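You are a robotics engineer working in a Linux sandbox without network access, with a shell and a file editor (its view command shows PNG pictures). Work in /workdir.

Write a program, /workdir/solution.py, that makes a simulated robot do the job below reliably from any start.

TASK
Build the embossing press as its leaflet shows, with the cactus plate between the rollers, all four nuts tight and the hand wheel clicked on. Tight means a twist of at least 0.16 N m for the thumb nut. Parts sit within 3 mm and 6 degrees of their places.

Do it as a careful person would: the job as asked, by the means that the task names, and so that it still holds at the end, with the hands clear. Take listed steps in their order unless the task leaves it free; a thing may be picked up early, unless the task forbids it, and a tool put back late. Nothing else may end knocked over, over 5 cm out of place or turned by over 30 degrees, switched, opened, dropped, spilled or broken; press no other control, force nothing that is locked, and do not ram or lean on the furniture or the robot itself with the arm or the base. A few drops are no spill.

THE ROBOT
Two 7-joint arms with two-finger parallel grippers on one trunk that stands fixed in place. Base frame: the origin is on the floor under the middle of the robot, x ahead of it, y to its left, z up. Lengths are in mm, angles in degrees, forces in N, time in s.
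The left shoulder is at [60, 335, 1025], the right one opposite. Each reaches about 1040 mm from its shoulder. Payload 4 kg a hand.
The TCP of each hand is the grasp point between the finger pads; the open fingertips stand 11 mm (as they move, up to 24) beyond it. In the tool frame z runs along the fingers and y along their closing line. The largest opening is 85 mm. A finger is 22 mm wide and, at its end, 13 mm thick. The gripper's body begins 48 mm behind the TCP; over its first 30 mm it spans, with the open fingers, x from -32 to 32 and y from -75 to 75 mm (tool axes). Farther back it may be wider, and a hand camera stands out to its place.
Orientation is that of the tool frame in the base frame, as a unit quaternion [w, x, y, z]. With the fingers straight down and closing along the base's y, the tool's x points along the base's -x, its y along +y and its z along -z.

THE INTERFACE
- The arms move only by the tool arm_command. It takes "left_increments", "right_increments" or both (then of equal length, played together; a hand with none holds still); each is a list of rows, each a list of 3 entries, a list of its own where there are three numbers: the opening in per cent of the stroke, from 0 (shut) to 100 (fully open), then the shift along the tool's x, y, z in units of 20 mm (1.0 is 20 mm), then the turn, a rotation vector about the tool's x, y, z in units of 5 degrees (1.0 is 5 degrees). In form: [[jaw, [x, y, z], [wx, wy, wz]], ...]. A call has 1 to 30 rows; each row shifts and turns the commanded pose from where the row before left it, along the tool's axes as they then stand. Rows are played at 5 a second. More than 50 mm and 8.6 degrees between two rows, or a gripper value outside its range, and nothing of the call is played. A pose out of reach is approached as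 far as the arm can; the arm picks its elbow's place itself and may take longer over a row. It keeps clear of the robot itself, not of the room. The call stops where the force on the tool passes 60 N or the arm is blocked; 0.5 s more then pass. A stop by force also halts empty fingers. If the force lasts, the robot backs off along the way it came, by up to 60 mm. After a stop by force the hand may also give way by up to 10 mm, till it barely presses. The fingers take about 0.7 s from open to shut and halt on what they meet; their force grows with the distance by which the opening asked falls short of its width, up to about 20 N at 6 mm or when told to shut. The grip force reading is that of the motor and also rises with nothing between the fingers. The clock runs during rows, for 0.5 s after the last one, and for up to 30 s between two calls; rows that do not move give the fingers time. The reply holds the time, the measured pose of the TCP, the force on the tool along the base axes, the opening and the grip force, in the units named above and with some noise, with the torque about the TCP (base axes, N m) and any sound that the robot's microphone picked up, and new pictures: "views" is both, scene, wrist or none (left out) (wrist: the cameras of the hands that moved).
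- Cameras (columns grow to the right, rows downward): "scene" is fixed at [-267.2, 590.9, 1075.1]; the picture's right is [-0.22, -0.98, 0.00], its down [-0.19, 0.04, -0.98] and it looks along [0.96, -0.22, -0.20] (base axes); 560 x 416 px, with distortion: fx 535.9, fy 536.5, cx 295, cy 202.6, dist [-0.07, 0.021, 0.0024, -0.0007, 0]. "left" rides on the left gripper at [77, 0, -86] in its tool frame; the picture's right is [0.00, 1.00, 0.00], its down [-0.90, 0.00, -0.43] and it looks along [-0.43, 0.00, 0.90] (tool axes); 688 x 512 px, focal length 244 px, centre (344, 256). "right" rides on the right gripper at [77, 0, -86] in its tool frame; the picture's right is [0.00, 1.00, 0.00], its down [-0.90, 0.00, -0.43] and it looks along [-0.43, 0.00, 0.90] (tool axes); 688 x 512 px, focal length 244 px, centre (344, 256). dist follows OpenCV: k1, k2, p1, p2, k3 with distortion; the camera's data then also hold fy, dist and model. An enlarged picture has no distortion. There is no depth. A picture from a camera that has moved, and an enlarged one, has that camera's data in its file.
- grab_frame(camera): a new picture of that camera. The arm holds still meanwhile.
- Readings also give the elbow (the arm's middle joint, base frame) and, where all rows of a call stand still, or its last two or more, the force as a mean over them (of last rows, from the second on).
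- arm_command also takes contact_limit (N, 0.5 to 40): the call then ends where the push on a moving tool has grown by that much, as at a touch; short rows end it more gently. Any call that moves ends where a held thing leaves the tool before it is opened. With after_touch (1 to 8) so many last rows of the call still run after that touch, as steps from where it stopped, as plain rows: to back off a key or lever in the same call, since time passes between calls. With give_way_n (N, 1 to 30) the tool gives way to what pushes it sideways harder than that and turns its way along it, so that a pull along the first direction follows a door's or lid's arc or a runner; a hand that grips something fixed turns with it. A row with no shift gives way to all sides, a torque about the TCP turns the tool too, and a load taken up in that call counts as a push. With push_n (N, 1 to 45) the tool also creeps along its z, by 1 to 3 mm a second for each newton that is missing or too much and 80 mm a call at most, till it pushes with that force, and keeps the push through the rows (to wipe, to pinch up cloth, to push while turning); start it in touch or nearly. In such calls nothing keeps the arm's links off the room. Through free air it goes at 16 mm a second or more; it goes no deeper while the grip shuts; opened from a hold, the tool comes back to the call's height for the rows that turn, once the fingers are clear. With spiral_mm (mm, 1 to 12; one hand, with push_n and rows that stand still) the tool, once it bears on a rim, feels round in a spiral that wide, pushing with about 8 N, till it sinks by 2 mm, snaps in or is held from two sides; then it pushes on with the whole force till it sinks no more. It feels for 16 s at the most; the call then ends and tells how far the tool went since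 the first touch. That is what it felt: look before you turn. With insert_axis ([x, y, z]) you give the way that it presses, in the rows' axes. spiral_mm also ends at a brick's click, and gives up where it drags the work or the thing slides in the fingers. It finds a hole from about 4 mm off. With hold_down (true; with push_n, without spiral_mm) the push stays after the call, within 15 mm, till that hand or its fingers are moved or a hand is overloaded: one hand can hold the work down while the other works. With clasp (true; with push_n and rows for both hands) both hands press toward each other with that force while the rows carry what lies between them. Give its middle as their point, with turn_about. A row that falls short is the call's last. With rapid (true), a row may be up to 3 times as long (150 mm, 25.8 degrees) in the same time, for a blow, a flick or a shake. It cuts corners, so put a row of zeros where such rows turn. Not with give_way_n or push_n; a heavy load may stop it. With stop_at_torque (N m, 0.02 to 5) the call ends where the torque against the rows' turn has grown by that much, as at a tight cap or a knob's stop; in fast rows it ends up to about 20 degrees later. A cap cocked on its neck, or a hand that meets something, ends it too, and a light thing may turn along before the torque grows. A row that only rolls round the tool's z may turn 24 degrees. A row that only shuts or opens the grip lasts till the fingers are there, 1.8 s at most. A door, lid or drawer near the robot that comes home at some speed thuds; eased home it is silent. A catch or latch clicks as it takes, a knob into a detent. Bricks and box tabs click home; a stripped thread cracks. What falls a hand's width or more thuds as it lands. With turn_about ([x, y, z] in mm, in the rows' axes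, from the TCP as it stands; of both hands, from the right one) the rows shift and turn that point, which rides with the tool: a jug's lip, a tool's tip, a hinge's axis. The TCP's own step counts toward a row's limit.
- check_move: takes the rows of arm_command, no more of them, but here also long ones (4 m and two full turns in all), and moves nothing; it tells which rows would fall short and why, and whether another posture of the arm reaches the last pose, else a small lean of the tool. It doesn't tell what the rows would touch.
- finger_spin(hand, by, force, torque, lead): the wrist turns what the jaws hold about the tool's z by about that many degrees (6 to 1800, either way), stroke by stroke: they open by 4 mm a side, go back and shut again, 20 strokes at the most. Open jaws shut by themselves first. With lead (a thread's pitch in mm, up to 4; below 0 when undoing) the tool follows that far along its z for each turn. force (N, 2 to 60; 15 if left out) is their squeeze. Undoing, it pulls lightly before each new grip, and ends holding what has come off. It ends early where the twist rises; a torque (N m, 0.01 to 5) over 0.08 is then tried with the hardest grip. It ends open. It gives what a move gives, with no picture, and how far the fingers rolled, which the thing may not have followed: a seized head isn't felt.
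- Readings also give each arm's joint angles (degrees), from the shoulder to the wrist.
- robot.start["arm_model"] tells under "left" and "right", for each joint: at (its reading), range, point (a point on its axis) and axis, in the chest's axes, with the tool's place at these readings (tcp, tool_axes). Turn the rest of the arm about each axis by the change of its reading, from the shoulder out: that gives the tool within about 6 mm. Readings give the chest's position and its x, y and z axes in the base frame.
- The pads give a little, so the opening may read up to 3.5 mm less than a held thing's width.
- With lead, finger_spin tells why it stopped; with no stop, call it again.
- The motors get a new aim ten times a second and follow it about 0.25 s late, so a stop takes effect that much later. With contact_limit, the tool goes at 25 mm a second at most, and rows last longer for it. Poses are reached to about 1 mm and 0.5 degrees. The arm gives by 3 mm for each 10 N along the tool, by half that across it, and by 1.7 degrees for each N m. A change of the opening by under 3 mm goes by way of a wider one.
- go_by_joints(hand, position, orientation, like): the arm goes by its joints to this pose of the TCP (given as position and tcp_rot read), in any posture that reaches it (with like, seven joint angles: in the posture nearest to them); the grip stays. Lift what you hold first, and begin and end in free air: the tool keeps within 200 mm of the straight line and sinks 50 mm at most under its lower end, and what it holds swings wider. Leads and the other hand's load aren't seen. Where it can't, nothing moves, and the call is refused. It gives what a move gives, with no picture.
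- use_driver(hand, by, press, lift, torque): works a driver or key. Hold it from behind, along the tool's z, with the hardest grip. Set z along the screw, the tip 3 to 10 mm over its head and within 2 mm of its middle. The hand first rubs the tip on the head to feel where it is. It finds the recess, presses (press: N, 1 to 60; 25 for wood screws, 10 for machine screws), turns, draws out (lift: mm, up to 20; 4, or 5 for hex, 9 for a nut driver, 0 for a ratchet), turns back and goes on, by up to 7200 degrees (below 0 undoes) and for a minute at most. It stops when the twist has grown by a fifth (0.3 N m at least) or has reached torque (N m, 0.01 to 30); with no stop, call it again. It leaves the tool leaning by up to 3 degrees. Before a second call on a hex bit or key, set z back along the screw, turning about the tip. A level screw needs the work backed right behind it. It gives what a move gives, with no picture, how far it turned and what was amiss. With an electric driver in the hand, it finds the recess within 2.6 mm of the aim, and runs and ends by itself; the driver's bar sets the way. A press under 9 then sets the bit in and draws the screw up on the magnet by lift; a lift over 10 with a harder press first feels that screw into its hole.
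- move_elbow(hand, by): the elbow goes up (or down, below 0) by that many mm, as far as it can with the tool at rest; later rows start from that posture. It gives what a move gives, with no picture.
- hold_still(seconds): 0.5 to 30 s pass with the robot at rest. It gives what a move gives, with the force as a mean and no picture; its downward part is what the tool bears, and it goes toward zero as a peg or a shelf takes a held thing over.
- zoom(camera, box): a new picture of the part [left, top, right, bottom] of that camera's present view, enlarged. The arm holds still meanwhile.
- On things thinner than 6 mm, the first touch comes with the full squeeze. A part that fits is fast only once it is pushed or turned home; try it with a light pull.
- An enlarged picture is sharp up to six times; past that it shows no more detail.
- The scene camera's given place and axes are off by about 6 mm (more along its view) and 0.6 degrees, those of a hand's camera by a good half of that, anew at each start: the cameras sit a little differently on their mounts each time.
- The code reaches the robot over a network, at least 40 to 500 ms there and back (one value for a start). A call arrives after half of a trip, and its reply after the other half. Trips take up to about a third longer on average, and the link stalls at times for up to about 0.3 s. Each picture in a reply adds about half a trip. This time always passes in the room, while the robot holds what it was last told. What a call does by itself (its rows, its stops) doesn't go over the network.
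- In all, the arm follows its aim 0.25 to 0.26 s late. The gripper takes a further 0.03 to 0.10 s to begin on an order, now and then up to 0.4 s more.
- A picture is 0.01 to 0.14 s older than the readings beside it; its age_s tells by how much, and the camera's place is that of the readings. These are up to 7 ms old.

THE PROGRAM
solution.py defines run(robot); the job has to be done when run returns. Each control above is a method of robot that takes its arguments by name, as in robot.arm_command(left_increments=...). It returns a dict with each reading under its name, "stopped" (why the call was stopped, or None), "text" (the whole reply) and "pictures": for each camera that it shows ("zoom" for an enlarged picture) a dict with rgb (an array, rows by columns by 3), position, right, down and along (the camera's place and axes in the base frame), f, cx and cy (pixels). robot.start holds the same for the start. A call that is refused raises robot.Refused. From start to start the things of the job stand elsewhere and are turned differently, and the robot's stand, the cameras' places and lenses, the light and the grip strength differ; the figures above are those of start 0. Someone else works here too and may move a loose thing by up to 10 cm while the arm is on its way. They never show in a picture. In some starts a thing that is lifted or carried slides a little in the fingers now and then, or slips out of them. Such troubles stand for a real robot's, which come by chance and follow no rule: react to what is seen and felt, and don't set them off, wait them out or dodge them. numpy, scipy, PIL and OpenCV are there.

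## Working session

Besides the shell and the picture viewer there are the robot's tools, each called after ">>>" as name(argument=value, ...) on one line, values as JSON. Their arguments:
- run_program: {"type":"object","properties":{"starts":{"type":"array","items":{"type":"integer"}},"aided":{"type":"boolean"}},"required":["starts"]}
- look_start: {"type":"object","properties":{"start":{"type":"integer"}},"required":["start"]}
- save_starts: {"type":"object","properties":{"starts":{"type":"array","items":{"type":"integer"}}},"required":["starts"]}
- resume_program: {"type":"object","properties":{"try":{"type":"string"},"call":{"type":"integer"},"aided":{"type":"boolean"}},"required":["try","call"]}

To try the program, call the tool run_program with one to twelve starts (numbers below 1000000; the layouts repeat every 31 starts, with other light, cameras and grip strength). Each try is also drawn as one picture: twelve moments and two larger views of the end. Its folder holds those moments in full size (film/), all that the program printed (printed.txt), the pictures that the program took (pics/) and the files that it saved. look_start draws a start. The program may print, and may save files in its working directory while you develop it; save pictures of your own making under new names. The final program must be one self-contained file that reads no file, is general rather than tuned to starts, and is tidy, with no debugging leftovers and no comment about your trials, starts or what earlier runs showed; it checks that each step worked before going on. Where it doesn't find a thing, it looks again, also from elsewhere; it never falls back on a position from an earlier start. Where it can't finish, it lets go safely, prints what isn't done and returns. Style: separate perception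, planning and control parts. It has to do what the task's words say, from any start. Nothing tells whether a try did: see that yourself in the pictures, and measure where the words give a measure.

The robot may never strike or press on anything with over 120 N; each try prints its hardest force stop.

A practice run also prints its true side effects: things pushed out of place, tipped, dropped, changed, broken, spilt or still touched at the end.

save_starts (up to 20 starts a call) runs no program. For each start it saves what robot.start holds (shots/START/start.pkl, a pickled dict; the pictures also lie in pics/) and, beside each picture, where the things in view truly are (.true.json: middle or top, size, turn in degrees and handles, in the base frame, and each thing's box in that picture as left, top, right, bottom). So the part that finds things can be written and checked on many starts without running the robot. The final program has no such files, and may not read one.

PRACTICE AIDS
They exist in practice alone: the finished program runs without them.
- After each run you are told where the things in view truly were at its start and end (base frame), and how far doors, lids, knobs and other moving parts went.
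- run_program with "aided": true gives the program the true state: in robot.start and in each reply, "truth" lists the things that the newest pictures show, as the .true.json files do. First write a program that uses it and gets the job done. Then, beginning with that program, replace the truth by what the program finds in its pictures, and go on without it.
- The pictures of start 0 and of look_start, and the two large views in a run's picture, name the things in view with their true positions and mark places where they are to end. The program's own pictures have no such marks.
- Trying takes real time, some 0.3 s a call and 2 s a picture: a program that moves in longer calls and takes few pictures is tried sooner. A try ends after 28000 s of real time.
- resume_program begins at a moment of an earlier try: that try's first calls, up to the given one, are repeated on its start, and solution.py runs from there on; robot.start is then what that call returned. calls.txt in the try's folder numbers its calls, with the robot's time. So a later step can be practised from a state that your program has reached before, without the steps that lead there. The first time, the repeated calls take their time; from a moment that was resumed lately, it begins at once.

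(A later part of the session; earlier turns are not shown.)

```bash
cd /workdir && cat src/50_grips.py
```

```text
# ======================================================================================
# Planning: grips and transfers
# ======================================================================================

APPROACH = 42.0
BENCH_GAP = 0.5
FIRM_AREA = 55


@dataclass
class Grips:
    """All grips on a kind of thing: the tool's pose in the thing's axes, the width held, a cost, whether
    the pads cover enough of it to push it home, and which grip is the shallowest from the same way."""
    tools: np.ndarray
    widths: np.ndarray
    costs: np.ndarray
    firm: np.ndarray
    shallowest: np.ndarray


def approaches(kind, pinch):
    """Yields the distinct ways to come at a pair of faces, as the tool's axes at a point between them."""
    axis, met = np.eye(3)[pinch.axis], set()
    half_turns = [same for same in kind.symmetries if np.allclose(same @ same, np.eye(4))
                  and np.allclose(abs(same), np.eye(4))]
    for degrees, sign, offset in itertools.product(np.arange(0, 360, 7.5), SIGNS, pinch.offsets):
        fingers = rotation(degrees * axis) @ np.roll(axis, 1)
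        way = pose(offset, np.array([np.cross(sign * axis, fingers), sign * axis, fingers]).T)
        key = min(tuple((same @ way).round(3).flat) for same in half_turns)
        if key not in met:
            met.add(key)
            yield way


@functools.cache
def grips_on(kind):
    """A grip costs more the less of the faces the pads cover and the farther they are from the middle."""
    found = []
    for pinch in kind.pinches:
        face = np.array(list(itertools.product(*[np.arange(low + 0.5, high) if high > low else [0.0]
                                                 for low, high in pinch.spans])))
        ample = min(len(face), 22 * min(high - low for low, high in pinch.spans if high > low), 330)
        for way in approaches(kind, pinch):
            across, _, along = apply(inverse(way), face).T
            body = apply(inverse(way), kind.shape.cloud)
            deepest = body[abs(body[:, 0]) < 34, 2].min() + fingertip(pinch.width) + 44
            first = len(found)
            for bite in np.arange(pinch.least_bite, min(deepest, 12.5)):
                pad = (abs(across) < 11) & (along < bite) & (along > bite - 36)
                if pad.sum() >= 16 and (pad & (abs(across) < 9) & (along < bite - 1.5)).sum() >= 8:
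                    firm = pad.sum() >= min(FIRM_AREA, 0.6 * ample)
                    cost = (12 * max(0, np.log(ample / pad.sum())) + 0.5 * abs(face[pad].mean(0) @ way[:3, 0])
                            + 0.05 * abs(bite - 5) + 15 * (pinch is not kind.pinches[0]) + 15 * (not firm))
                    found.append((way @ shift(z=bite - fingertip(pinch.width)), pinch.width, cost, firm, first))
    return Grips(*(np.array(column) for column in zip(*found)))


def clear_of_bench(tools, widths):
    """For a stack of tool poses, whether the hand stays above the bench while it holds these widths and lets go."""
    clear = np.zeros(len(tools), bool)
    for width in set(widths):
        own = widths == width
        for boxes, gap in ((hand_boxes(width)[:10], BENCH_GAP), (hand_boxes(width)[10:], 8),
                           (hand_boxes(min(width + 9, FULL_GAP))[:10], BENCH_GAP)):
            own[own] = height_over_bench(tools[own], boxes) > gap
        clear |= own
    return clear


@dataclass
class Stance:
    """A hand at a thing: the tool's pose, the opening with which it comes or goes, and a cost.

    The open hand goes in farther by the lead, where its fingertips have to be at their full depth early.
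    """
    tool: np.ndarray
    opening: float
    cost: float
    lead: float = 0.0


class Stances:
    """For each grip on a thing at a place, how well an arm can stand there with it.

    The hand takes the thing up from there along the way out, or leaves it there after bringing it in.
    A thing that lies askew to the place, to be turned by the shutting fingers, is given as points.
    """

    def __init__(self, arm, kind, place, obstacles, way_out=LIFT * Z, allowed=True, grips=None, spinning=False,
                 askew=None):
        self.arm, self.grips, self.way_out = arm, grips or grips_on(kind), way_out
        self.spinning, self.askew = spinning, askew is not None and Obstacles([askew])
        self.places = kind.squared(place) @ kind.symmetries
        self.obstacles = obstacles.near(place[:3, 3], 330)
        self.known, self.open_ways = {}, {}
        downward = -self.grips.tools[:, :3, 2] @ self.places[:, 2, :3].T
        grips, places = np.nonzero((downward > (0.998 if spinning else 0.42)) & np.reshape(allowed, (-1, 1)))
        tools = self.places[places] @ self.grips.tools[grips]
        clear = clear_of_bench(tools, self.grips.widths[grips])
        tools, grips, places = tools[clear], grips[clear], places[clear]
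        self.above_bench = np.isin(np.arange(len(downward)), grips)
        posture = Posture(arm.shoulder, tools)
        spare = np.min([posture.spare, Posture(arm.shoulder, pose(way_out) @ tools).spare,
                        Posture(arm.shoulder, tools @ shift(z=-APPROACH)).spare + 2], 0)
        cost = (0.5 * angle(tools[:, :3, 2], -Z) + 1.5 * np.maximum(0, 8 - spare)
                + abs(posture.roll) / (6 if spinning else 40))
        for miss in arm.misses:
            nearness = np.exp(-np.square(tools[:, :3, 3] - miss[:3, 3]).sum(1) / 25 ** 2)
            cost += 30 * nearness * (abs(tools[:, :3, 1] @ miss[:3, 1]) > 0.97)
        self.costs = np.full(downward.shape, np.inf)
        self.costs[grips, places] = np.where(spare > 0, cost, np.inf)
        self.least = self.costs.min(1)

    def room(self, stance, width, limit):
        """The least clearance of the hand at the thing, on its way out with it and on its way without."""
        tool, opening = stance.tool, stance.opening
        checks = [(tool @ shift(z=stance.lead), opening), (tool, width)]
        checks += [(tool @ shift(z=-APPROACH * share), opening) for share in (0.3, 0.65, 1)]
        checks += [(moved(tool, self.way_out * share), width) for share in (0.3, 0.65, 1)]
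        checks += [(tool @ turn(Z, a), opening) for a in range(30, 360, 30) if self.spinning]
        for place, gap in checks:
            limit = self.obstacles.clearance(place, hand_boxes(gap), limit)
            if limit < 1:
                break
        return limit

    def straddling(self, tool, width, cost):
        """The narrowest stance, if any, in which the askew thing passes between the pads.

        The more of their width bears on it, the better they turn it. Between opposite corners it would jam.
        """
        points = apply(inverse(tool), self.askew.points)
        points = points[(points[:, 2] < fingertip(width) - 2) & (abs(points[:, 0]) < 11)]
        across, sideways, _ = points.T
        if len(points) and np.ptp(across) > 7 and np.ptp(sideways) > width - 3:
            corners = points[sideways > sideways.max() - 0.5].mean(0) - points[sideways < sideways.min() + 0.5].mean(0)
            if corners[1] > width + 2 and angle(corners, Y) < 12:
                return []
            for opening in np.minimum(width + np.array([12, 20, 28, 40, 52, 64]), FULL_GAP):
                lead, boxes = fingertip(width) - fingertip(opening), hand_boxes(opening)
                entry = tool @ shift(z=lead)
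                if self.askew.clearance(entry, boxes, 3) >= 3 and height_over_bench(entry, boxes) > 0:
                    return [Stance(tool, opening, cost + 26 - np.ptp(across), lead)]
        return []

    def stance(self, tool, width, cost):
        """The stance at a tool pose with the opening that serves best, or None if the hand has no room."""
        square = [Stance(tool, min(width + spare, FULL_GAP), cost + penalty) for spare, penalty in ((9, 4), (16, 0))]
        found = []
        for stance in self.straddling(tool, width, cost) if self.askew else square:
            room = self.room(stance, width, 5.0)
            if room < 1 or arm_room(self.arm, Posture(self.arm.shoulder, tool).joints) < 15:
                break
            found.append(replace(stance, cost=stance.cost + 3 * (5 - room)))
        return cheapest(found)

    def is_open(self, grip, k):
        """Whether the hand has room for the shallowest grip that comes the same way as this one."""
        grip = self.grips.shallowest[grip]
        if (grip, k) not in self.open_ways:
            boxes = hand_boxes(min(self.grips.widths[grip] + 9, FULL_GAP))
            self.open_ways[grip, k] = self.obstacles.clearance(self.places[k] @ self.grips.tools[grip], boxes, 1) > 0
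        return self.open_ways[grip, k]

    def best(self, grip):
        """The best clear stance with one of the grips, or None."""
        if grip not in self.known:
            found = None
            for k in self.costs[grip].argsort()[:14]:
                if self.costs[grip, k] < (found.cost if found else np.inf) and self.is_open(grip, k):
                    tool = self.places[k] @ self.grips.tools[grip]
                    found = cheapest([found, self.stance(tool, self.grips.widths[grip], self.costs[grip, k])])
            self.known[grip] = found
        return self.known[grip]

    def usable(self, allowed, most=80):
        """Which of the allowed grips have a clear stance, as far as the cheapest ones go."""
        usable, costs = np.zeros(len(self.least), bool), np.where(allowed, self.grips.costs + self.least, np.inf)
        for grip in costs.argsort()[:1500]:
            if usable.sum() == most or np.isinf(costs[grip]):
                break
            usable[grip] = self.best(grip) is not None
        return usable

    @property
    def allow_firm_grip(self):
        return self.usable(self.grips.firm, 1).any()


def cheapest(options):
    return min(filter(None, options), key=lambda option: option.cost, default=None)


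def first_of(options):
    return next(filter(None, options), None)


@dataclass
class Transfer:
    """How an arm takes a thing from one place to another. hold is the thing's pose in the tool's axes."""
    arm: object
    hold: np.ndarray
    width: float
    take: Stance
    lift: np.ndarray
    leave: Stance
    firm: bool
    cost: float

    @property
    def place(self):
        return self.leave.tool @ self.hold


def plan_transfer(takes, leaves, bound=np.inf):
    """The best transfer by a grip that serves at both places and costs less than the bound, or None."""
    grips, best = takes.grips, None
    least = grips.costs + takes.least + leaves.least
    for tried, grip in enumerate(least.argsort()[:900]):
        if least[grip] >= bound - 2 or best and tried > 120:
            break
        take = takes.best(grip)
        leave = take and leaves.best(grip)
        if leave and grips.costs[grip] + take.cost + leave.cost < bound:
            bound = grips.costs[grip] + take.cost + leave.cost
            best = Transfer(takes.arm, inverse(grips.tools[grip]), grips.widths[grip], take, takes.way_out, leave,
                            grips.firm[grip], bound)
    return best


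@dataclass
class Load:
    """A thing in the hand: its pose in the tool's axes, the width held and the opening that frees it."""
    kind: Kind
    hold: np.ndarray
    width: float
    opening: float

    @property
    def grips(self):
        return Grips(inverse(self.hold)[None], np.array([self.width]), np.zeros(1), np.ones(1, bool), np.zeros(1, int))


def places_on(spot, kind, up, obstacles):
    """Poses in which a thing lies on a spot with one of its axes up, and clear of other things."""
    for degrees in range(0, 360, 360 if kind.round_axis is not None and kind.round_axis @ up else 30):
        axes = rotation(degrees * Z) @ upright(up)
        place = pose(spot - kind.lowest(pose(axes=axes)) * Z, axes)
        if obstacles.clearance(place, [held_box(kind, np.eye(4))], 3) > 2:
            yield place


@dataclass
class Drag:
    """How an arm sets its shut fingertips on a thing, at a pose of the tool, and draws it along a way."""
    arm: object
    tool: np.ndarray
    way: np.ndarray
    cost: float


@functools.cache
def touches():
    """Tool poses in which the shut fingertips bear on a level face at the origin."""
    leans = [0 * Z] + [tilt * level(a) for tilt in (15, 30, 45) for a in range(0, 360, 30)]
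    axes = np.array([rotation(lean) @ pointing(-Z, level(a)) for lean in leans for a in range(0, 360, 30)])
    tips = np.clip(-4 * axes[:, 2], -1, 1) * (11, 8, 0) + fingertip(0) * Z
    return pose(-np.einsum("ijk,ik->ij", axes, tips), axes)


def open_ways(thing, obstacles):
    """The level moves that a thing can make over the bench without meeting more than it already touches."""
    def room(way):
        return obstacles.clearance(moved(thing.place, way), [held_box(thing.kind, np.eye(4))], 3)

    enough = room(0 * Z) - 1
    for direction in map(level, range(0, 360, 15)):
        for distance in range(10, 100, 10):
            x, y, _ = thing.position + distance * direction
            if room(distance * direction) < enough or y < BENCH_FRONT + 40 or x < min(thing.position[0], -380):
                break
            if distance % 30 == 0:
                yield distance * direction


def drawing_touches(thing, way):
    """Tool poses that bear on a thing at its middle, or at a point that leads along a way."""
    tools, cloud = [], thing.cloud
    for point in apply(thing.place, thing.kind.pinches[0].offsets):
        ahead = (point - thing.position) * [1, 1, 0]
        if length(ahead) < 5 or angle(unit(ahead), unit(way)) < 50:
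            point[2] = cloud[np.linalg.norm((cloud - point)[:, :2], axis=1) < 7, 2].max()
            tools.append(pose(point) @ touches())
    return np.vstack(tools)


def plan_drag(arm, tools, way, obstacles):
    """The best drag along a way from one of the tool poses, or None."""
    def room(tool):
        checks = [(moved(tool, share * way), 0) for share in (0, 0.33, 0.67, 1)]
        checks += [(moved(tool, LIFT * Z), 0), (moved(tool, way + LIFT * Z), FULL_GAP)]
        return min(obstacles.clearance(place, hand_boxes(gap), 6) for place, gap in checks)

    postures = [Posture(arm.shoulder, pose(offset) @ tools) for offset in (0 * Z, LIFT * Z, way, way + LIFT * Z)]
    spare = np.min([posture.spare for posture in postures], 0)
    costs = 0.5 * angle(tools[:, :3, 2], -Z) + 1.5 * np.maximum(0, 8 - spare) + abs(postures[0].roll) / 40
    usable = np.nonzero((spare > 0) & (height_over_bench(tools, hand_boxes(0)) > 2))[0]
    for k in usable[costs[usable].argsort()][:600]:
        if obstacles.clearance(tools[k], hand_boxes(0), 3) > 2 and room(tools[k]) > 2:
            if min(arm_room(arm, posture.joints[k]) for posture in postures) > 15:
                return Drag(arm, tools[k], way, costs[k])
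    return None


class Planner:
    """Chooses which thing is to be moved next for a step, and how. The first of the arms builds the press."""

    # Where the fingers would meet the bench before the thing does, it is let go so far above it.
    CLEARANCES = (0, 4, 9)
    # Where a thing can't be gripped squarely, the fingers shut on it rolled and turned by one of these.
    SKEWS = [(roll, yaw) for rolls in ((0, 8, -8), (14, -14), (21, -21)) for size in (0, 15, 30, 45)
             for roll in rolls for yaw in sorted({size, -size})][1:]

    def __init__(self, scene, arms):
        self.scene, self.arms = scene, arms

    def obstacles(self, without=()):
        return Obstacles(self.scene.clouds(without))

    def choose(self, kind):
        """The loose thing of a kind that is to be tried first."""
        return min(self.scene.all(kind), key=lambda thing: (
            1000 * thing.failures + self.arms[0].distance(thing.position) - 300 * thing.score))

    def hindrance(self, step, thing):
        """A loose part that lies on a step's part or on the press, or that keeps the hand from the seat; or None."""
        others = self.scene.loose_parts(but=thing)
        on_press = [other for other in others if other.score > Scene.GOOD and all(abs(other.position[:2]) < (90, 55))]
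        above = [other for other in others if other.lies_on(thing)] or on_press
        if above or self.seats(step, thing).allow_firm_grip:
            return max(above, key=lambda other: other.position[2], default=None)
        return first_of(other for other in self.neighbours(Thing(step.kind, step.seat), 90) if other is not thing)

    def neighbours(self, thing, within=25):
        """The loose parts that may be in the way of a hand at the thing, the nearest first."""
        def gap(other):
            return np.linalg.norm(other.cloud - thing.position, axis=1).min() - thing.kind.radius

        return sorted((other for other in self.scene.loose_parts(but=thing) if gap(other) < within), key=gap)

    def spots(self, thing, away_from=None):
        """Free spots for a thing, the handiest first."""
        def cost(spot):
            point, room = spot
            main, other = (arm.distance(point) for arm in self.arms)
            crowding = 5 * max(0, 150 - length(point - away_from.position), 150 - length(point)) if away_from else 0
            return (2 * max(0, thing.kind.radius + 30 - room) + max(0, main - 660) + 0.3 * max(0, other - 800)
                    + max(0, BENCH_FRONT + 110 - point[1]) + 0.05 * length(point - thing.position) + crowding)

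        spots = self.scene.free_spots(min(thing.kind.radius, 45) + 4, [thing])
        return [point for point, _ in sorted(spots, key=cost)[:6]]

    def takes(self, thing):
        """Yields the arms' stances at a thing: the square ones, then those for each of the skews that changes it."""
        obstacles, lift = self.obstacles([thing]), lift_for(thing, Obstacles(self.scene.solid_clouds([thing])))
        yield [Stances(arm, thing.kind, thing.place, obstacles, lift) for arm in self.arms]
        lengthwise = thing.place[:3, np.ptp(thing.kind.shape.corners, axis=0).argmax()]
        for roll, yaw in self.SKEWS:
            place = pose(thing.position, rotation(yaw * Z) @ rotation(roll * lengthwise) @ thing.place[:3, :3])
            levelled = Thing(thing.kind, place).face[2] > thing.face[2]
            if not thing.is_at(place, 1, 4) and (not roll or levelled or thing.kind is CAP_BAR and abs(roll) < 15):
                yield [Stances(arm, thing.kind, place, obstacles, lift, askew=thing.cloud) for arm in self.arms]

    def seats(self, step, thing):
        """The stances in which a step's part can be brought home."""
        grips, spinning = grips_on(step.kind), step.kind is NUT
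        allowed = grips.widths == step.kind.pinches[0].width
        if spinning:
            allowed &= abs(grips.tools[:, :2, 3]).max(1) < 2
        return Stances(self.arms[0], step.kind, step.seat, self.obstacles([thing]), -step.standoff * step.way, allowed,
                       spinning=spinning)

    def fitting(self, kind, up, clearance):
        """The grips with which a thing can be laid down with one of its axes up, as far as the bench goes."""
        nothing = Obstacles([])
        return Stances(self.arms[0], kind, next(places_on(clearance * Z, kind, up, nothing)), nothing).above_bench

    def staging(self, thing, takes, seats=None, away_from=None):
        """A transfer that lays a thing on a free spot, or None.

        Given stances at its seat, it is laid so that it can go on from there with a firm grip. Failing
        that, it is laid the right way up, or else on a side from which it can be set the right way up.
        """
        kind, obstacles, spots = thing.kind, self.obstacles([thing]), self.spots(thing, away_from)
        sides = dict.fromkeys(map(tuple, [up for up, _ in kind.rests] + list(kind.leans)))
        goals = [(Z, seats)] * bool(seats) + [(np.array(up), None) for up in sides]
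        for (up, onward), clearance in itertools.product(goals, self.CLEARANCES):
            fitting, righting = self.fitting(kind, up, clearance), self.fitting(kind, Z, clearance)
            fitting &= (fitting & righting).any()
            usable = [(take, grips) for take in takes for grips in [take.usable(fitting)] if grips.any()]
            if not usable:
                continue
            onward_grips = onward.usable(righting & onward.grips.firm) if onward else righting
            for spot in spots:
                best, places = None, places_on(spot + clearance * Z, kind, up, obstacles)
                for (take, grips), place in itertools.product(usable, places):
                    leaves = Stances(take.arm, kind, place, obstacles, allowed=grips)
                    transfer = plan_transfer(take, leaves, best.cost if best else np.inf)
                    if transfer:
                        retakes = Stances(self.arms[0], kind, kind.settled(place), obstacles, allowed=onward_grips)
                        then = plan_transfer(retakes, onward or retakes)
                        extra = then and then.cost / 2 + 20 * (take.arm is not self.arms[0])
                        best = cheapest([best, then and replace(transfer, cost=transfer.cost + extra)])
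                if best:
                    return best
        return None

    def aside(self, thing, away_from):
        """A transfer that takes a thing out of another's way, or None."""
        return first_of(self.staging(thing, takes, away_from=away_from) for takes in self.takes(thing))

    def toward_seat(self, step, thing):
        """A transfer of a step's part and whether it ends in the seat, rather than on the bench; or None and False."""
        seats = self.seats(step, thing)
        for k, takes in enumerate(self.takes(thing)):
            direct = plan_transfer(takes[0], seats) if k == 0 else None
            settled = direct and (direct.firm or not seats.allow_firm_grip)
            staging = None if settled else self.staging(thing, takes, seats)
            if staging or direct:
                return staging or direct, not staging
        return None, False

    def drag(self, thing):
        """A drag that brings a thing to where it is easy to take hold of, or up onto what it leans on; or None."""
        def effort(way):
            takes = [Stances(arm, thing.kind, moved(thing.place, way), obstacles) for arm in self.arms]
            return 0.2 * length(way) + min((take.grips.costs[grip] + take.best(grip).cost for take in takes
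                                            for grip in np.nonzero(take.usable(True, 5))[0]), default=np.inf)

        if thing.kind.lowest(thing.place) > 18:
            return None
        obstacles = self.obstacles([thing])
        rated = [(effort(way), way) for way in open_ways(thing, obstacles.near(thing.position, 250))]
        ways = [way for cost, way in sorted(rated, key=lambda pair: pair[0]) if cost < np.inf]
        if angle(thing.face, Z) > 12:
            ways.append(-28 * unit(thing.face * [1, 1, 0]))
        return first_of(cheapest(plan_drag(arm, drawing_touches(thing, way), way, obstacles) for arm in self.arms)
                        for way in ways)

    def slide(self, step, thing):
        """A transfer that slides a part, which is in the press but has shifted, back to its seat; or None."""
        arm, obstacles = self.arms[0], self.obstacles([thing])
        return plan_transfer(*(Stances(arm, step.kind, place, obstacles, 0 * Z) for place in (thing.place, step.seat)))

    def spin(self, step, nut):
        """A transfer that goes nowhere, for turning a nut that sits on its stud; or None."""
        stances = self.seats(replace(step, seat=nut.place), nut)
        return plan_transfer(stances, stances)

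    def put_down(self, arm):
        """A stance in which an arm can lay what it holds on a free spot, or None."""
        load, obstacles = arm.load, self.obstacles()
        spots = self.spots(Thing(load.kind, arm.aim @ load.hold))
        for (up, _), clearance, spot in itertools.product(load.kind.rests, self.CLEARANCES, spots):
            stance = cheapest(Stances(arm, load.kind, place, obstacles, grips=load.grips).best(0)
                              for place in places_on(spot + clearance * Z, load.kind, up, obstacles))
            if stance:
                return stance
        return None
```

```bash
cd /workdir && cat src/65_lookout.py
```

```text
# ======================================================================================
# Control: looking round
# ======================================================================================

ZONES = [((0, 10), (190, 145)), ((260, -20), (135, 115)), ((280, 190), (115, 130)),
         ((-300, -15), (170, 115)), ((-300, 190), (130, 140))]
BOARD_ZONE = ((-400, 0), (90, 115))
PRESS_TOP = np.array(list(itertools.product((-60, 60), (-48, 48), (30, 96))))


def patch(centre, half):
    """A grid of points over a level rectangle."""
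    return np.array([(centre[0] + s * half[0], centre[1] + t * half[1], 0)
                     for s in (-1, -0.5, 0, 0.5, 1) for t in (-1, -0.5, 0, 0.5, 1)])


def around(thing, margin):
    """Points that take in a thing with a margin round it."""
    corners = thing.kind.shape.corners
    box = apply(thing.place, list(itertools.product(*zip(corners.min(0), corners.max(0)))))
    return box + margin * unit((box - thing.position) * [1, 1, 0])


class Lookout:
    """Takes the hands' cameras to where they are needed, and keeps the scene up to date."""

    def __init__(self, robot):
        self.robot = robot
        self.scene = Scene()
        self.arms = [Arm(robot, side) for side in SHOULDERS]
        self.sightings = []

    def obstacles(self):
        return Obstacles(self.scene.clouds())

    def first_views(self):
        """Yields sets of views from where the robot stands: those of the start, then with the wrists rolled."""
        pictures = dict(self.robot.start["pictures"])
        for roll in (0, 70, -140):
            for arm in self.arms if roll else ():
                arm.move(arm.aim @ turn(Z, roll), contact_limit=6)
                pictures[arm.side] = self.robot.grab_frame(camera=arm.side)["pictures"][arm.side]
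            overview = View(pictures["scene"], self.arms[0].base @ camera_pose(pictures["scene"]))
            yield [arm.view(pictures[arm.side]) for arm in self.arms] + [overview]

    def find_press(self):
        """Finds the frame roughly, and puts the arm that is nearer to it first."""
        for views in self.first_views():
            press = find_frame(views, self.arms[0].base)
            if press is not None:
                self.rebase(press)
                self.arms.sort(key=lambda arm: arm.distance(np.zeros(3)))
                return
        raise Trouble("the press's frame can't be found")

    def rebase(self, press):
        for arm in self.arms:
            if not arm.calibrated:
                arm.rebase(press)
        for arm, other in itertools.permutations(self.arms):
            arm.beside = rest_of_robot(other)

    def engage(self, arm):
        """Gets the other arm out of the way, and makes sure that this one's camera is calibrated."""
        for other in self.arms:
            if other is not arm:
                self.park(other)
        if not arm.calibrated:
            self.calibrate(arm)

    def ready(self, arms):
        """Yields those of the arms that can be engaged, each when it is."""
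        for arm in arms:
            try:
                self.engage(arm)
            except Trouble as trouble:
                print(trouble)
            else:
                yield arm

    def park(self, arm):
        if not arm.parked:
            if arm.load or not any(arm.travel(tool, self.obstacles()) for tool in parking_poses(arm)[:4]):
                raise Trouble(f"the {arm.side} arm finds no way to its rest")
            arm.parked = True

    def look(self, arm, points, distance, earlier=(), wish=None, frame=None):
        """A view of the points, or None if the arm can't get one. The picture takes in the frame points too."""
        obstacles = self.obstacles()
        for tool in itertools.islice(viewpoints(arm, points, distance, obstacles, self.scene.hidden, earlier, wish), 8):
            if arm.travel(tool, obstacles):
                return arm.zoom(points if frame is None else frame)
        return None

    def calibrate(self, arm):
        """Finds the frame's pose, and the camera's seat and colour cast, from views of the frame at several rolls."""
        def wish(roll, side):
            def cost(tools, posture):
                cameras = tools @ CAMERA
                bearing = dot(unit(40 * Z - cameras[:, :3, 3]), cameras[:, :3, 0])
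                return abs(posture.roll - roll) / 2 + 40 * abs(bearing - 0.5 * side)
            return cost

        eyes, top = [], apply(shift(z=40), patch((0, 0), (90, 45)))
        for distance, enough in ((240, 0.66), (270, 0.62), (220, 0.58)):
            if not self.arms[0].calibrated:
                view = self.look(arm, patch((0, 0), (150, 100)), distance + 60, eyes)
                press = view and find_frame([view], arm.base)
                self.rebase(np.eye(4) if press is None else press)
            views, sense = [], 1 if arm.joints[6] > 0 else -1
            for roll, side in ((80, 0), (20, 1), (-20, -1), (-80, 0)):
                view = self.look(arm, top, distance, eyes[-1:], wish(sense * roll, side), FRAME.corners)
                if view:
                    views.append(view)
                    eyes.append(view.eye)
            if len(views) > 1:
                found = find_mount(views, self.scene.solids()[1:])
                note("calibration", arm.side, self.scene.cast_of(views), show(found.place), show(found.mount), found.support, found.count)
                if found.support > enough:
                    self.rebase(found.place)
                    arm.mount, arm.tint, arm.calibrated = arm.mount @ found.mount, self.scene.cast_of(views), True
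                    return
        raise Trouble(f"the {arm.side} camera gets no clear view of the frame")

    def glance(self, arm, points, distance, frame=None):
        """A view of the points from a side that they haven't been seen from, or None."""
        target = points.mean(0)
        earlier = [eye for eye, seen in self.sightings if length(seen - target) < 25]
        view = self.look(arm, points, distance, earlier[-5:], frame=frame)
        if view:
            self.sightings.append((view.eye, target))
        return view

    def zone_view(self, centre, half, distance):
        arms = self.ready(arm for arm in self.arms if arm.distance(centre) < 1100)
        return first_of(self.glance(arm, patch(centre, half), distance) for arm in arms)

    def survey(self):
        """Looks over the whole bench for the tall things and the parts."""
        self.engage(self.arms[0])
        views = []
        for zones in (ZONES, ZONES[2::2], ZONES[::2]):
            views += filter(None, (self.zone_view(*zone, 390) for zone in zones))
            leaflets = find_leaflets(views)
            if len(leaflets) >= LEAFLET.count:
                break
        self.scene.things += [Thing(LEAFLET, place) for place in leaflets]
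        for view in views:
            self.scene.search(BOARD, [view])
        for _ in range(3):
            view = not self.scene.all(BOARD) and self.zone_view(*BOARD_ZONE, 390)
            if view:
                self.scene.search(BOARD, [view])
        for view in views:
            self.scene.update([view])
        note("survey", *[f"\n  {thing.kind.name} {show(thing.place)} {thing.score:.2f}" for thing in self.scene.things])

    def hunt(self, kind, near):
        """Looks for a missing part, first round a point and then zone by zone; gives it, or None."""
        known = self.scene.all(kind)
        zones = sorted(ZONES, key=lambda zone: length(near[:2] - zone[0]))
        for centre, half in [(near[:2], (125, 125))] * 2 + zones * 2:
            view = self.zone_view(centre, half, 340)
            if view:
                self.scene.update([view], sought=kind)
                new = [thing for thing in self.scene.all(kind) if thing not in known]
                if new:
                    return max(new, key=by_score)
        return None

    def inspect(self, thing):
        """Looks closely at a thing from two sides. Gives it as it is found then, or None if it isn't there."""
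        kind, point, thing.pixel = thing.kind, thing.position.copy(), np.inf
        for arm in self.ready(sorted(self.arms, key=lambda arm: max(arm.distance(point), 860))):
            views = [self.glance(arm, around(thing, 8), 150 + kind.radius, around(thing, 45)) for _ in range(2)]
            views = list(filter(None, views))
            if views:
                self.scene.update(views, sought=kind)
                found = min(self.scene.all(kind), key=lambda other: length(other.position - point), default=None)
                if found is None or length(found.position - point) > kind.radius + 15:
                    return None
                if kind is PLATE:
                    found.place = self.scene.right_way_round(found, views)
                found.failures = max(found.failures, thing.failures)
                note("inspected", show(found.place), found.score)
                return found
        raise Trouble(f"no camera can be brought near the {kind.name}")

    def press_views(self):
        """Views of the press from three sides."""
        self.engage(self.arms[0])
        return list(filter(None, (self.glance(self.arms[0], PRESS_TOP, 220, FRAME.corners) for _ in range(3))))

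    def missing_from_press(self, steps):
        """Those of the steps whose parts new views don't show in their seats."""
        views = self.press_views()
        return [step for step in steps if self.scene.shows_seated(step, views) is False]
```

```bash
cd /workdir && cat src/70_job.py; cat dev/log.py dev/build.py
```

```text
# ======================================================================================
# Control: handling the parts
# ======================================================================================

DRAG_PUSH = 4


class Handler:
    """Takes things up, carries them and lays them down."""

    def __init__(self, lookout):
        self.lookout, self.scene = lookout, lookout.scene

    def carry(self, arm, goal):
        if not arm.travel(goal, self.lookout.obstacles()):
            raise Trouble(f"the {arm.side} arm finds no clear way")

    def reach(self, thing, transfer, deeper=0.0):
        """Brings the open fingers round a thing, by a last look from just over it. Gives its pose in the tool's axes.

        They go deeper than planned by so much as is asked and the bench allows.
        """
        arm, stance, kind = transfer.arm, transfer.take, thing.kind
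        self.lookout.engage(arm)
        self.carry(arm, stance.tool @ shift(z=-APPROACH))
        seen = self.scene.recheck(thing, arm.zoom(around(thing, 15)))
        note("hover", show(seen.place), seen.support, seen.count, difference(seen.place, thing.place))
        if seen.support < 0.55 * thing.score:
            raise Trouble(f"the {kind.name} is no longer where it was")
        planned = kind.nearest(seen.place, thing.place) @ inverse(thing.place) @ stance.tool
        spare = height_over_bench(planned, hand_boxes(transfer.width)) - BENCH_GAP
        tool = moved(planned, -(spare if spare < 1 else min(spare, deeper)) * Z)
        arm.opening, arm.way_out = stance.opening, tool @ shift(z=-APPROACH)
        arm.play([arm.way_out] * 2 + [arm.way_out @ shift(z=8)])
        entry = tool @ shift(z=stance.lead)
        if not arm.move(entry, 4, contact_limit=6) and (inverse(arm.measured) @ entry)[2, 3] > 2.5:
            raise Trouble(f"the fingers met something on their way to the {kind.name}")
        if stance.lead:
            arm.shut_at_depth(transfer.width)
        return inverse(tool) @ planned @ transfer.hold

    def take(self, thing, transfer):
        """Grips a thing and lifts it. The thin plate is gripped so deep that it is let go just above its place."""
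        arm, kind = transfer.arm, thing.kind
        arm.misses.append(transfer.take.tool)
        hold = self.reach(thing, transfer, 2.0 * (kind is PLATE))
        arm.set_fingers(transfer.width - 10)
        if arm.gap > transfer.width - 4.5:
            arm.set_fingers(0)
        arm.load = Load(kind, hold, transfer.width, transfer.leave.opening)
        if not arm.holding:
            arm.load = None
            arm.set_fingers(transfer.take.opening)
            raise Trouble(f"the fingers didn't close on the {kind.name}")
        self.scene.things.remove(thing)
        arm.way_out = moved(arm.aim, transfer.lift)
        if not arm.move(arm.way_out, 6):
            raise Trouble(f"the {kind.name} didn't come up")
        arm.way_out = None
        arm.misses.pop()

    def check_hold(self, arm, slack, points=np.zeros((0, 3))):
        """Finds how the held thing sits in the hand, by a view that also takes in the points.

        Gives the view, or None if the thing doesn't sit as it should.
        """
        load = arm.load
        if not arm.holding:
            raise Trouble(f"the {load.kind.name} has left the hand")
        view = arm.zoom(np.vstack([around(Thing(load.kind, arm.aim @ load.hold), 12), points]))
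        tool = view.pose @ inverse(arm.mount)
        found = find_in_hand(load.kind.shape, tool, load.hold, view, slack, self.scene.solids())
        note("in hand", show(inverse(tool @ load.hold) @ found.place), found.support, found.count)
        if found.support < 0.35 and found.count > 20:
            return None
        load.hold = inverse(tool) @ load.kind.nearest(found.place, tool @ load.hold)
        return view

    def require_hold(self, arm, slack, points=np.zeros((0, 3))):
        view = self.check_hold(arm, slack, points)
        if view is None:
            raise Trouble(f"the {arm.load.kind.name} doesn't sit in the hand as it should")
        return view

    def let_go(self, arm):
        opening, arm.load = arm.load.opening, None
        arm.set_fingers(opening)
        arm.way_out = arm.aim @ shift(z=-APPROACH)
        self.withdraw(arm)

    def withdraw(self, arm):
        """Takes the hand back the way it came in."""
        way_out, arm.way_out = arm.way_out, None
        if way_out is not None:
            arm.move(way_out, 8)
        if not arm.load and arm.opening < FULL_GAP:
            arm.set_fingers(FULL_GAP)

    def lay(self, arm, place):
        """Lowers the held thing to a place on the bench till it touches, and lets go."""
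        kind = arm.load.kind
        self.carry(arm, moved(place, LIFT * Z) @ inverse(arm.load.hold))
        self.check_hold(arm, CARRIED)
        arm.way_out, tool = arm.aim, place @ inverse(arm.load.hold)
        near, beyond = moved(tool, 5 * Z), moved(tool, -3 * Z)
        arm.play(interpolate(arm.aim, near, 5) + interpolate(near, beyond, 1.5), contact_limit=3)
        if not arm.holding:
            raise Trouble(f"the {kind.name} has left the hand")
        self.scene.things.append(Thing(kind, kind.settled(place), Scene.GOOD, 1.0))
        self.let_go(arm)

    def relay(self, thing, transfer):
        """Moves a thing to another place on the bench."""
        note("STAGING", thing.kind.name, transfer.arm.side, show(inverse(transfer.hold)), show(transfer.take.tool), show(transfer.leave.tool), transfer.take.opening, transfer.cost)
        self.take(thing, transfer)
        self.check_hold(transfer.arm, JUST_TAKEN)
        self.lay(transfer.arm, transfer.place)

    def drag(self, thing, drag):
        """Draws a thing along the bench under the shut fingertips."""
        arm = drag.arm
        note("DRAG", thing.kind.name, arm.side, show(drag.tool), drag.way)
        self.lookout.engage(arm)
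        arm.set_fingers(0)
        self.carry(arm, moved(drag.tool, LIFT * Z))
        arm.way_out, near = arm.aim, moved(drag.tool, 7 * Z)
        arm.play(interpolate(arm.aim, near, 5) + interpolate(near, moved(near, -11 * Z), 1), contact_limit=3)
        start = arm.aim
        if start[2, 3] < near[2, 3]:
            arm.move(moved(start, drag.way), 3, push_n=DRAG_PUSH, insert_axis=(-Z @ start[:3, :3]).tolist())
            note("dragged", arm.measured[:3, 3] - start[:3, 3], arm.force)
            thing.place = moved(thing.place, (arm.measured - start)[:3, 3] * [1, 1, 0])
        arm.aim, arm.way_out = arm.measured, moved(arm.measured, LIFT * Z)
        self.withdraw(arm)


# ======================================================================================
# Control: fitting a part into the press
# ======================================================================================

NUT_PITCH = 1.0
NUT_TORQUE = 0.3
NUT_THREAD = 5.5
WHEEL_PUSH = 14


class Fitter:
    """Takes a step's part up, brings it home and makes it fast."""

    def __init__(self, handler):
        self.handler, self.scene = handler, handler.scene

    def align(self, arm, step, seat):
        """Brings the held part in line with its seat, by pictures that show both it and the frame."""
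        load, goal = arm.load, moved(seat, -step.standoff * step.way)
        for _ in range(3):
            view = self.handler.require_hold(arm, CARRIED, PRESS_TOP)
            offset = self.scene.press_offset(view, [(step.kind.shape, arm.aim @ load.hold)])
            arm.aim = between(arm.aim, inverse(offset) @ arm.aim, 0.9)
            distance, degrees = difference(arm.aim @ load.hold, goal)
            if not arm.move(goal @ inverse(load.hold), 5, contact_limit=6):
                raise Trouble(f"the {step.kind.name} met something before its seat")
            if distance < 3.5 and degrees < 2.5:
                return

    @staticmethod
    def to_go(arm, step):
        """How far the held part is from its seat, along its way in."""
        return (step.seat - arm.measured @ arm.load.hold)[:3, 3] @ step.way

    def insert(self, arm, step, seat):
        """Moves the aligned part in till it bears on something, and feels for the way in if that is too early."""
        home, poses = seat @ inverse(arm.load.hold), [arm.aim]
        for distance, stride in ((step.entry + 2, 5), (max(step.entry - 5, 3), 2), (3, 5), (-2.5, 1.5)):
            if distance < (home - poses[-1])[:3, 3] @ step.way:
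                poses += interpolate(poses[-1], moved(home, -distance * step.way), stride)
        arm.play(poses[1:], contact_limit=6)
        note("inserted", self.to_go(arm, step), show(inverse(home) @ arm.measured), arm.force)
        if self.to_go(arm, step) > {NUT: NUT_THREAD + 1.5, WHEEL: 9}.get(step.kind, 2.5) and arm.holding:
            arm.feel_in(step.way, 2.5 if step.kind is WHEEL else 4)
            note("spiralled", self.to_go(arm, step), show(inverse(home) @ arm.measured), arm.force)

    def is_home(self, arm, step):
        self.handler.require_hold(arm, CARRIED, PRESS_TOP)
        note("to go", self.to_go(arm, step))
        return self.to_go(arm, step) < 3

    @staticmethod
    def run_down(arm, travel):
        """Turns a nut down its stud till it takes the torque; tells whether it did so after about that travel."""
        rolled, due = 0, 360 * travel / NUT_PITCH
        for _ in range(6):
            rolled += arm.spin(by=1800, torque=NUT_TORQUE, lead=NUT_PITCH)
            if "twist" in arm.stopped:
                rolled += arm.spin(by=60, torque=NUT_TORQUE, lead=NUT_PITCH)
                note("spun", rolled, due)
                if "twist" in arm.stopped or rolled > 0.9 * due:
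                    return rolled > 0.5 * due
        return False

    def screw_on(self, arm, step):
        """Screws the held nut tight. If it doesn't take its thread, it is turned back and stays in the hand."""
        if not self.is_home(arm, replace(step, seat=moved(step.seat, NUT_THREAD * Z))):
            return False
        if self.run_down(arm, NUT_THREAD):
            return True
        arm.spin(by=-900, lead=-NUT_PITCH)
        arm.set_fingers(0)
        return False

    def tighten(self, step, nut, transfer):
        """Goes on with a nut that has been let go part of the way down its stud."""
        self.handler.reach(nut, transfer)
        if self.run_down(transfer.arm, nut.position[2] - step.seat[2, 3] - 1.5):
            self.scene.things.remove(nut)
            self.scene.seated[step] = Thing(NUT, step.seat)
        self.handler.withdraw(transfer.arm)

    def click_on(self, arm, step):
        """Pushes the wheel on till its catch is heard to snap."""
        if "snap" not in arm.sounds and arm.holding and self.to_go(arm, step) < 11:
            arm.move(moved(arm.aim, (self.to_go(arm, step) + 4) * step.way), 0.8, contact_limit=WHEEL_PUSH)
        note("pushed", self.to_go(arm, step), arm.sounds)
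        return "snap" in arm.sounds and self.is_home(arm, step)

    def install(self, step, thing, transfer):
        """Takes a part up, puts it in its seat and lets go; tells whether a look from there shows it seated."""
        arm, handler = transfer.arm, self.handler
        finish = {NUT: self.screw_on, WHEEL: self.click_on}.get(step.kind, self.is_home)
        note("TRANSFER", arm.side, show(inverse(transfer.hold)), show(transfer.take.tool), show(transfer.leave.tool), transfer.lift, transfer.take.opening, transfer.leave.opening, transfer.cost)
        handler.take(thing, transfer)
        handler.require_hold(arm, JUST_TAKEN)
        handler.carry(arm, moved(transfer.place, -step.standoff * step.way) @ inverse(arm.load.hold))
        for _ in range(3):
            self.align(arm, step, transfer.place)
            arm.way_out, arm.sounds = arm.aim, ""
            self.insert(arm, step, transfer.place)
            if finish(arm, step):
                handler.let_go(arm)
                self.scene.seated[step] = part = Thing(step.kind, step.seat)
                return self.scene.shows_seated(step, [arm.zoom(np.vstack([around(part, 5), PRESS_TOP]))])
            handler.withdraw(arm)
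        raise Trouble(f"the {step.kind.name} doesn't go in")

    def slide_home(self, thing, transfer):
        """Slides a part that has shifted in the press back to its seat."""
        arm = transfer.arm
        home = transfer.place @ inverse(self.handler.reach(thing, transfer))
        arm.set_fingers(0)
        arm.move(moved(home, (arm.aim - home)[2, 3] * Z), 1.0, contact_limit=12)
        arm.set_fingers(transfer.leave.opening)
        self.handler.withdraw(arm)


# ======================================================================================
# Control: the job
# ======================================================================================

class Builder:
    """Works through the leaflet's steps, and sorts out what goes wrong on the way."""

    ATTEMPTS = 20

    def __init__(self, robot):
        self.lookout = Lookout(robot)
        self.scene, self.arms = self.lookout.scene, self.lookout.arms
        self.planner = Planner(self.scene, self.arms)
        self.handler = Handler(self.lookout)
        self.fitter = Fitter(self.handler)
        self.unconfirmed = set()

    def trace(self, step):
        """Looks for a part that wasn't seen in its seat. If it is found lying elsewhere, it is to be fitted again."""
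        part = self.scene.seated.pop(step)
        note("DOUBT", step.name)
        for _ in range(3):
            stray = self.lookout.hunt(step.kind, part.position)
            stray = stray and self.lookout.inspect(stray)
            in_seat = stray and stray.is_at(step.seat, 4, 7)
            if stray and stray.score > Scene.GOOD and not in_seat:
                return
            self.scene.drop([stray])
            if in_seat or not self.lookout.missing_from_press([step]):
                break
        else:
            self.unconfirmed.add(step)
        self.scene.seated[step] = part

    def audit(self, steps):
        """Checks that the steps' parts are in their seats."""
        self.unconfirmed -= set(steps)
        for step in self.lookout.missing_from_press(steps):
            self.trace(step)

    def free_hand(self, arm):
        """Ends a move that went wrong: what is still held is laid down, and what has dropped is looked for."""
        load, point = arm.load, arm.measured[:3, 3]
        if load and not arm.holding:
            arm.load, arm.opening = None, load.opening
        self.handler.withdraw(arm)
        if arm.load:
            stance = self.planner.put_down(arm)
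            if stance is None:
                raise Trouble(f"there is no place to lay the {load.kind.name}")
            load.opening = stance.opening
            self.handler.lay(arm, stance.tool @ load.hold)
        elif load:
            self.lookout.hunt(load.kind, point)
            if length(point[:2]) < 220:
                self.audit(list(self.scene.seated))

    def make_room(self, thing, others):
        """Moves the first of the other things that can be moved out of a thing's way; tells whether one could."""
        for other in others:
            other = other in self.scene.things and self.lookout.inspect(other)
            transfer = other and self.planner.aside(other, thing)
            if transfer:
                self.handler.relay(other, transfer)
                return True
        return False

    def draw_out(self, thing):
        """Drags a thing out of a tight place; tells whether there was a way to."""
        drag = self.planner.drag(thing)
        if drag:
            self.handler.drag(thing, drag)
        return bool(drag)

    def attempt(self, step):
        """Does the next thing that brings a step nearer."""
        kind = step.kind
        if min((thing.failures for thing in self.scene.all(kind)), default=3) in (3, 7):
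            self.lookout.hunt(kind, self.arms[0].aim[:3, 3])
        if not self.scene.all(kind):
            raise Trouble(f"no {kind.name} can be found")
        wanted = self.planner.choose(kind)
        point = wanted.position.copy()
        thing = self.lookout.inspect(wanted)
        if thing is None:
            self.lookout.hunt(kind, point)
            return
        thing.failures += 1
        if kind is NUT and thing.is_at(step.seat, NUT_THREAD + 2, 7) and thing.failures % 2:
            transfer = self.planner.spin(step, thing)
            if transfer:
                self.fitter.tighten(step, thing, transfer)
            return
        hindrance = self.planner.hindrance(step, thing)
        if hindrance and thing.failures < 5 and self.make_room(thing, [hindrance]) or thing not in self.scene.things:
            return
        if thing.failures % 4 == 0 and self.draw_out(thing):
            return
        transfer, to_seat = self.planner.toward_seat(step, thing)
        if to_seat:
            if not self.fitter.install(step, thing, transfer):
                self.audit([step])
        elif transfer:
            self.handler.relay(thing, transfer)
        elif not self.make_room(thing, self.planner.neighbours(thing)) and not self.draw_out(thing):
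            raise Trouble(f"the {kind.name} can't be taken hold of")

    def centre_plate(self):
        """The plate lies loose between the rollers. It is slid back if the later steps have shifted it."""
        step = next(step for step in STEPS if step.kind is PLATE)
        for _ in range(4):
            try:
                self.handler.withdraw(self.arms[0])
                plate = self.scene.measure_seated(step, self.lookout.press_views())
                if plate.is_at(step.seat, 1.8, 2):
                    return
                transfer = self.planner.slide(step, plate)
                if transfer:
                    self.fitter.slide_home(plate, transfer)
            except Trouble as trouble:
                print(f"{step.name}: {trouble}")
        self.unconfirmed.add(step)

    def open_steps(self):
        return [step for step in STEPS if step not in self.scene.seated]

    def work(self):
        """Goes on till every part is seated or a step has used up its attempts."""
        attempts = collections.Counter()
        while self.open_steps() and attempts[step := self.open_steps()[0]] < self.ATTEMPTS:
            attempts[step] += 1
            note("STEP", step.name, dump(self))
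            try:
                for arm in self.arms:
                    self.free_hand(arm)
                if step is self.open_steps()[0]:
                    self.attempt(step)
                if not self.open_steps():
                    self.audit(STEPS)
            except Trouble as trouble:
                print(f"{step.name}: {trouble}")

    def stand_down(self):
        """Empties the hands and takes them away from the bench."""
        for action, arm in itertools.product((self.free_hand, self.free_hand, self.lookout.park), self.arms):
            try:
                action(arm)
            except Trouble as trouble:
                print(trouble)

    def build(self):
        try:
            self.lookout.find_press()
            self.lookout.survey()
        except Trouble as trouble:
            print(trouble)
        else:
            self.work()
            if not self.open_steps():
                self.centre_plate()
            self.stand_down()

    def report(self):
        for step in STEPS:
            if step not in self.scene.seated:
                print(f"Not done: {step.name}")
            elif step in self.unconfirmed:
                print(f"Fitted, but not seen in its seat: {step.name}")
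        if not self.open_steps() and not self.unconfirmed:
            print("The press is built.")


def run(robot):
    builder = Builder(robot)
    builder.build()
    builder.report()


import pickle as _pk, time as _tm, traceback as _tb, builtins as _bi, sys as _sys
class _Log:
    def __init__(s,robot):
        s._r=robot; s.start=robot.start; s.Refused=robot.Refused; s._n=0
        _pk.dump(('start',{},robot.start),open('call000.pkl','wb'))
    def __getattr__(s,name):
        def f(**kw):
            if _tm.process_time()>2500: raise TimeoutError('dev cpu limit')
            t=_tm.time(); d=getattr(s._r,name)(**kw); s._n+=1
            k={a:(b if 'increments' not in a else len(b)) for a,b in kw.items()}
            side=kw.get('hand') or next((a.split('_')[0] for a in kw if 'increments' in a),None)
            extra=[l for l in d['text'].split('\n') if not l.startswith(('left_','right_','t:','chest','joints allow')) and 'joints allow' not in l]
            rd=f"{d[side+'_position']} F{d[side+'_force']} T{d[side+'_torque']} gap {d[side+'_finger_gap']} j7 {d[side+'_joint angles'][6]} j6 {d[side+'_joint angles'][5]}" if side and side+'_position' in d else ''
            if name=='zoom': extra=[]; k={}
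            if name=='go_by_joints': k={'hand':side}
            note(f'#{s._n} {name} {k} t={d.get("t")} r{_tm.time()-t:.1f} c{_tm.process_time():.0f} {rd} {" | ".join(extra)}')
            q=dict(d)
            if name=='zoom': q['pictures']={}
            if q.get('pictures'): q['pictures']={c:dict(p,rgb=cv2.imencode('.jpg',p['rgb'],[1,98,cv2.IMWRITE_JPEG_SAMPLING_FACTOR,0x111111])[1]) for c,p in q['pictures'].items()}
            _pk.dump((name,kw,q),open(f'call{s._n:03d}.pkl','wb'))
            return d
        return f
_f=None
def note(*a):
    global _f
    if _f is None: _f=open('log.txt','w')
    with np.printoptions(precision=2,suppress=True,linewidth=200): _bi.print(*a,file=_f,flush=True)
def show(T): return "["+" ".join(f"{x:.1f}" for x in np.r_[T[:3,3],Rotation.from_matrix(T[:3,:3]).as_euler('ZYX',degrees=True)])+"]"
_zoom=Arm.zoom; _scenes=[]; _init=Scene.__init__
def _i(s): _init(s); _scenes.append(s)
Scene.__init__=_i
_vi=View.__init__
def _v(s,picture,*a): _vi(s,picture,*a); s._p=picture
View.__init__=_v
def _z(s,points):
    v=_zoom(s,points); p=dict(v._p,tint=v.tint,rgb=cv2.imencode('.jpg',v._p['rgb'],[1,98,cv2.IMWRITE_JPEG_SAMPLING_FACTOR,0x111111])[1])
    _pk.dump((p,v.pose,v.mount,v.gap,[(t.kind.name,t.place) for t in _scenes[-1].everything()]),open(f'view{s.robot._n:03d}.pkl','wb')); return v
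Arm.zoom=_z
_run=run
def run(robot):
    t=_tm.time()
    import signal
    def _late(*a): raise TimeoutError('dev limit')
    try: signal.signal(signal.SIGALRM,_late); signal.alarm(5400)
    except Exception as e: note('no alarm',e)
    try: _run(_Log(robot))
    except Exception:
        note(_tb.format_exc()); _bi.print(_tb.format_exc()[-150:])
    note('real',_tm.time()-t,'cpu',_tm.process_time())
def print(*a):
    note('PRINT',*a)
    if str(a[0]).startswith(('The press','Fitted')): _bi.print(*a)

def _state(b):
    sc=b.scene; T=lambda ts:[(t.kind.name,t.place,t.score,t.pixel,t.failures) for t in ts]
    return dict(things=T(sc.things),seated=[s.name for s in sc.seated],bare=sc.bare,wood=sc.wood,start=b.lookout.robot.start,
        arms=[{k:v for k,v in vars(a).items() if k not in('robot','load')} for a in b.arms],loads=[a.load and (a.load.kind.name,a.load.hold,a.load.width,a.load.opening) for a in b.arms])
def dump(b):
    n=b.lookout.robot._n; st=_state(b); st['start']={k:v for k,v in st['start'].items() if k!='truth'}
    st['start']['pictures']={c:dict(p,rgb=np.zeros(p['rgb'].shape[:2]+(0,),np.uint8)) for c,p in st['start']['pictures'].items()}
    _pk.dump(st,open(f'state{n:03d}.pkl','wb')); return n
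def restore(robot,st):
    robot.start=st['start']; b=Builder(robot); K={k.name:k for k in PARTS+[LEAFLET,BOARD]}
    b.arms.sort(key=lambda a:a.side!=st['arms'][0]['side'])
    for a,d in zip(b.arms,st['arms']): vars(a).update(d)
    sc=b.scene; sc.things=[Thing(K[n],*x) for n,*x in st['things']]; sc.bare,sc.wood=st['bare'],st['wood']
    sc.seated={s:Thing(s.kind,s.seat) for k,s in enumerate(STEPS) if s.name in st['seated'] or k<len(st['seated']) and not isinstance(st['seated'][0],str)} if 'loads' in st else {s:Thing(s.kind,s.seat) for s in STEPS[:len(st['seated'])]}
    for a,l in zip(b.arms,st.get('loads',())): a.load=l and Load(K[l[0]],*l[1:])
    return b
_restore=restore
def restore(robot,st):
    b=_restore(robot,st)
    for arm,other in itertools.permutations(b.arms): arm.beside=rest_of_robot(other); arm.sounds=''; arm.misses=getattr(arm,'misses',[])
    return b
import glob,sys,re
src=''.join(open(f).read() for f in sorted(glob.glob('/workdir/src/*.py')))
if sys.argv[1:]==['final']:
    src=''.join(l for l in src.splitlines(True) if not l.lstrip().startswith('note('))
else:
    for f in sys.argv[1:]: src+='\n\n'+open(f).read()
    src+=open('/workdir/dev/log.py').read()
open('/workdir/solution.py','w').write(src); compile(src,'solution.py','exec'); print(len(src.splitlines()),'lines')
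```

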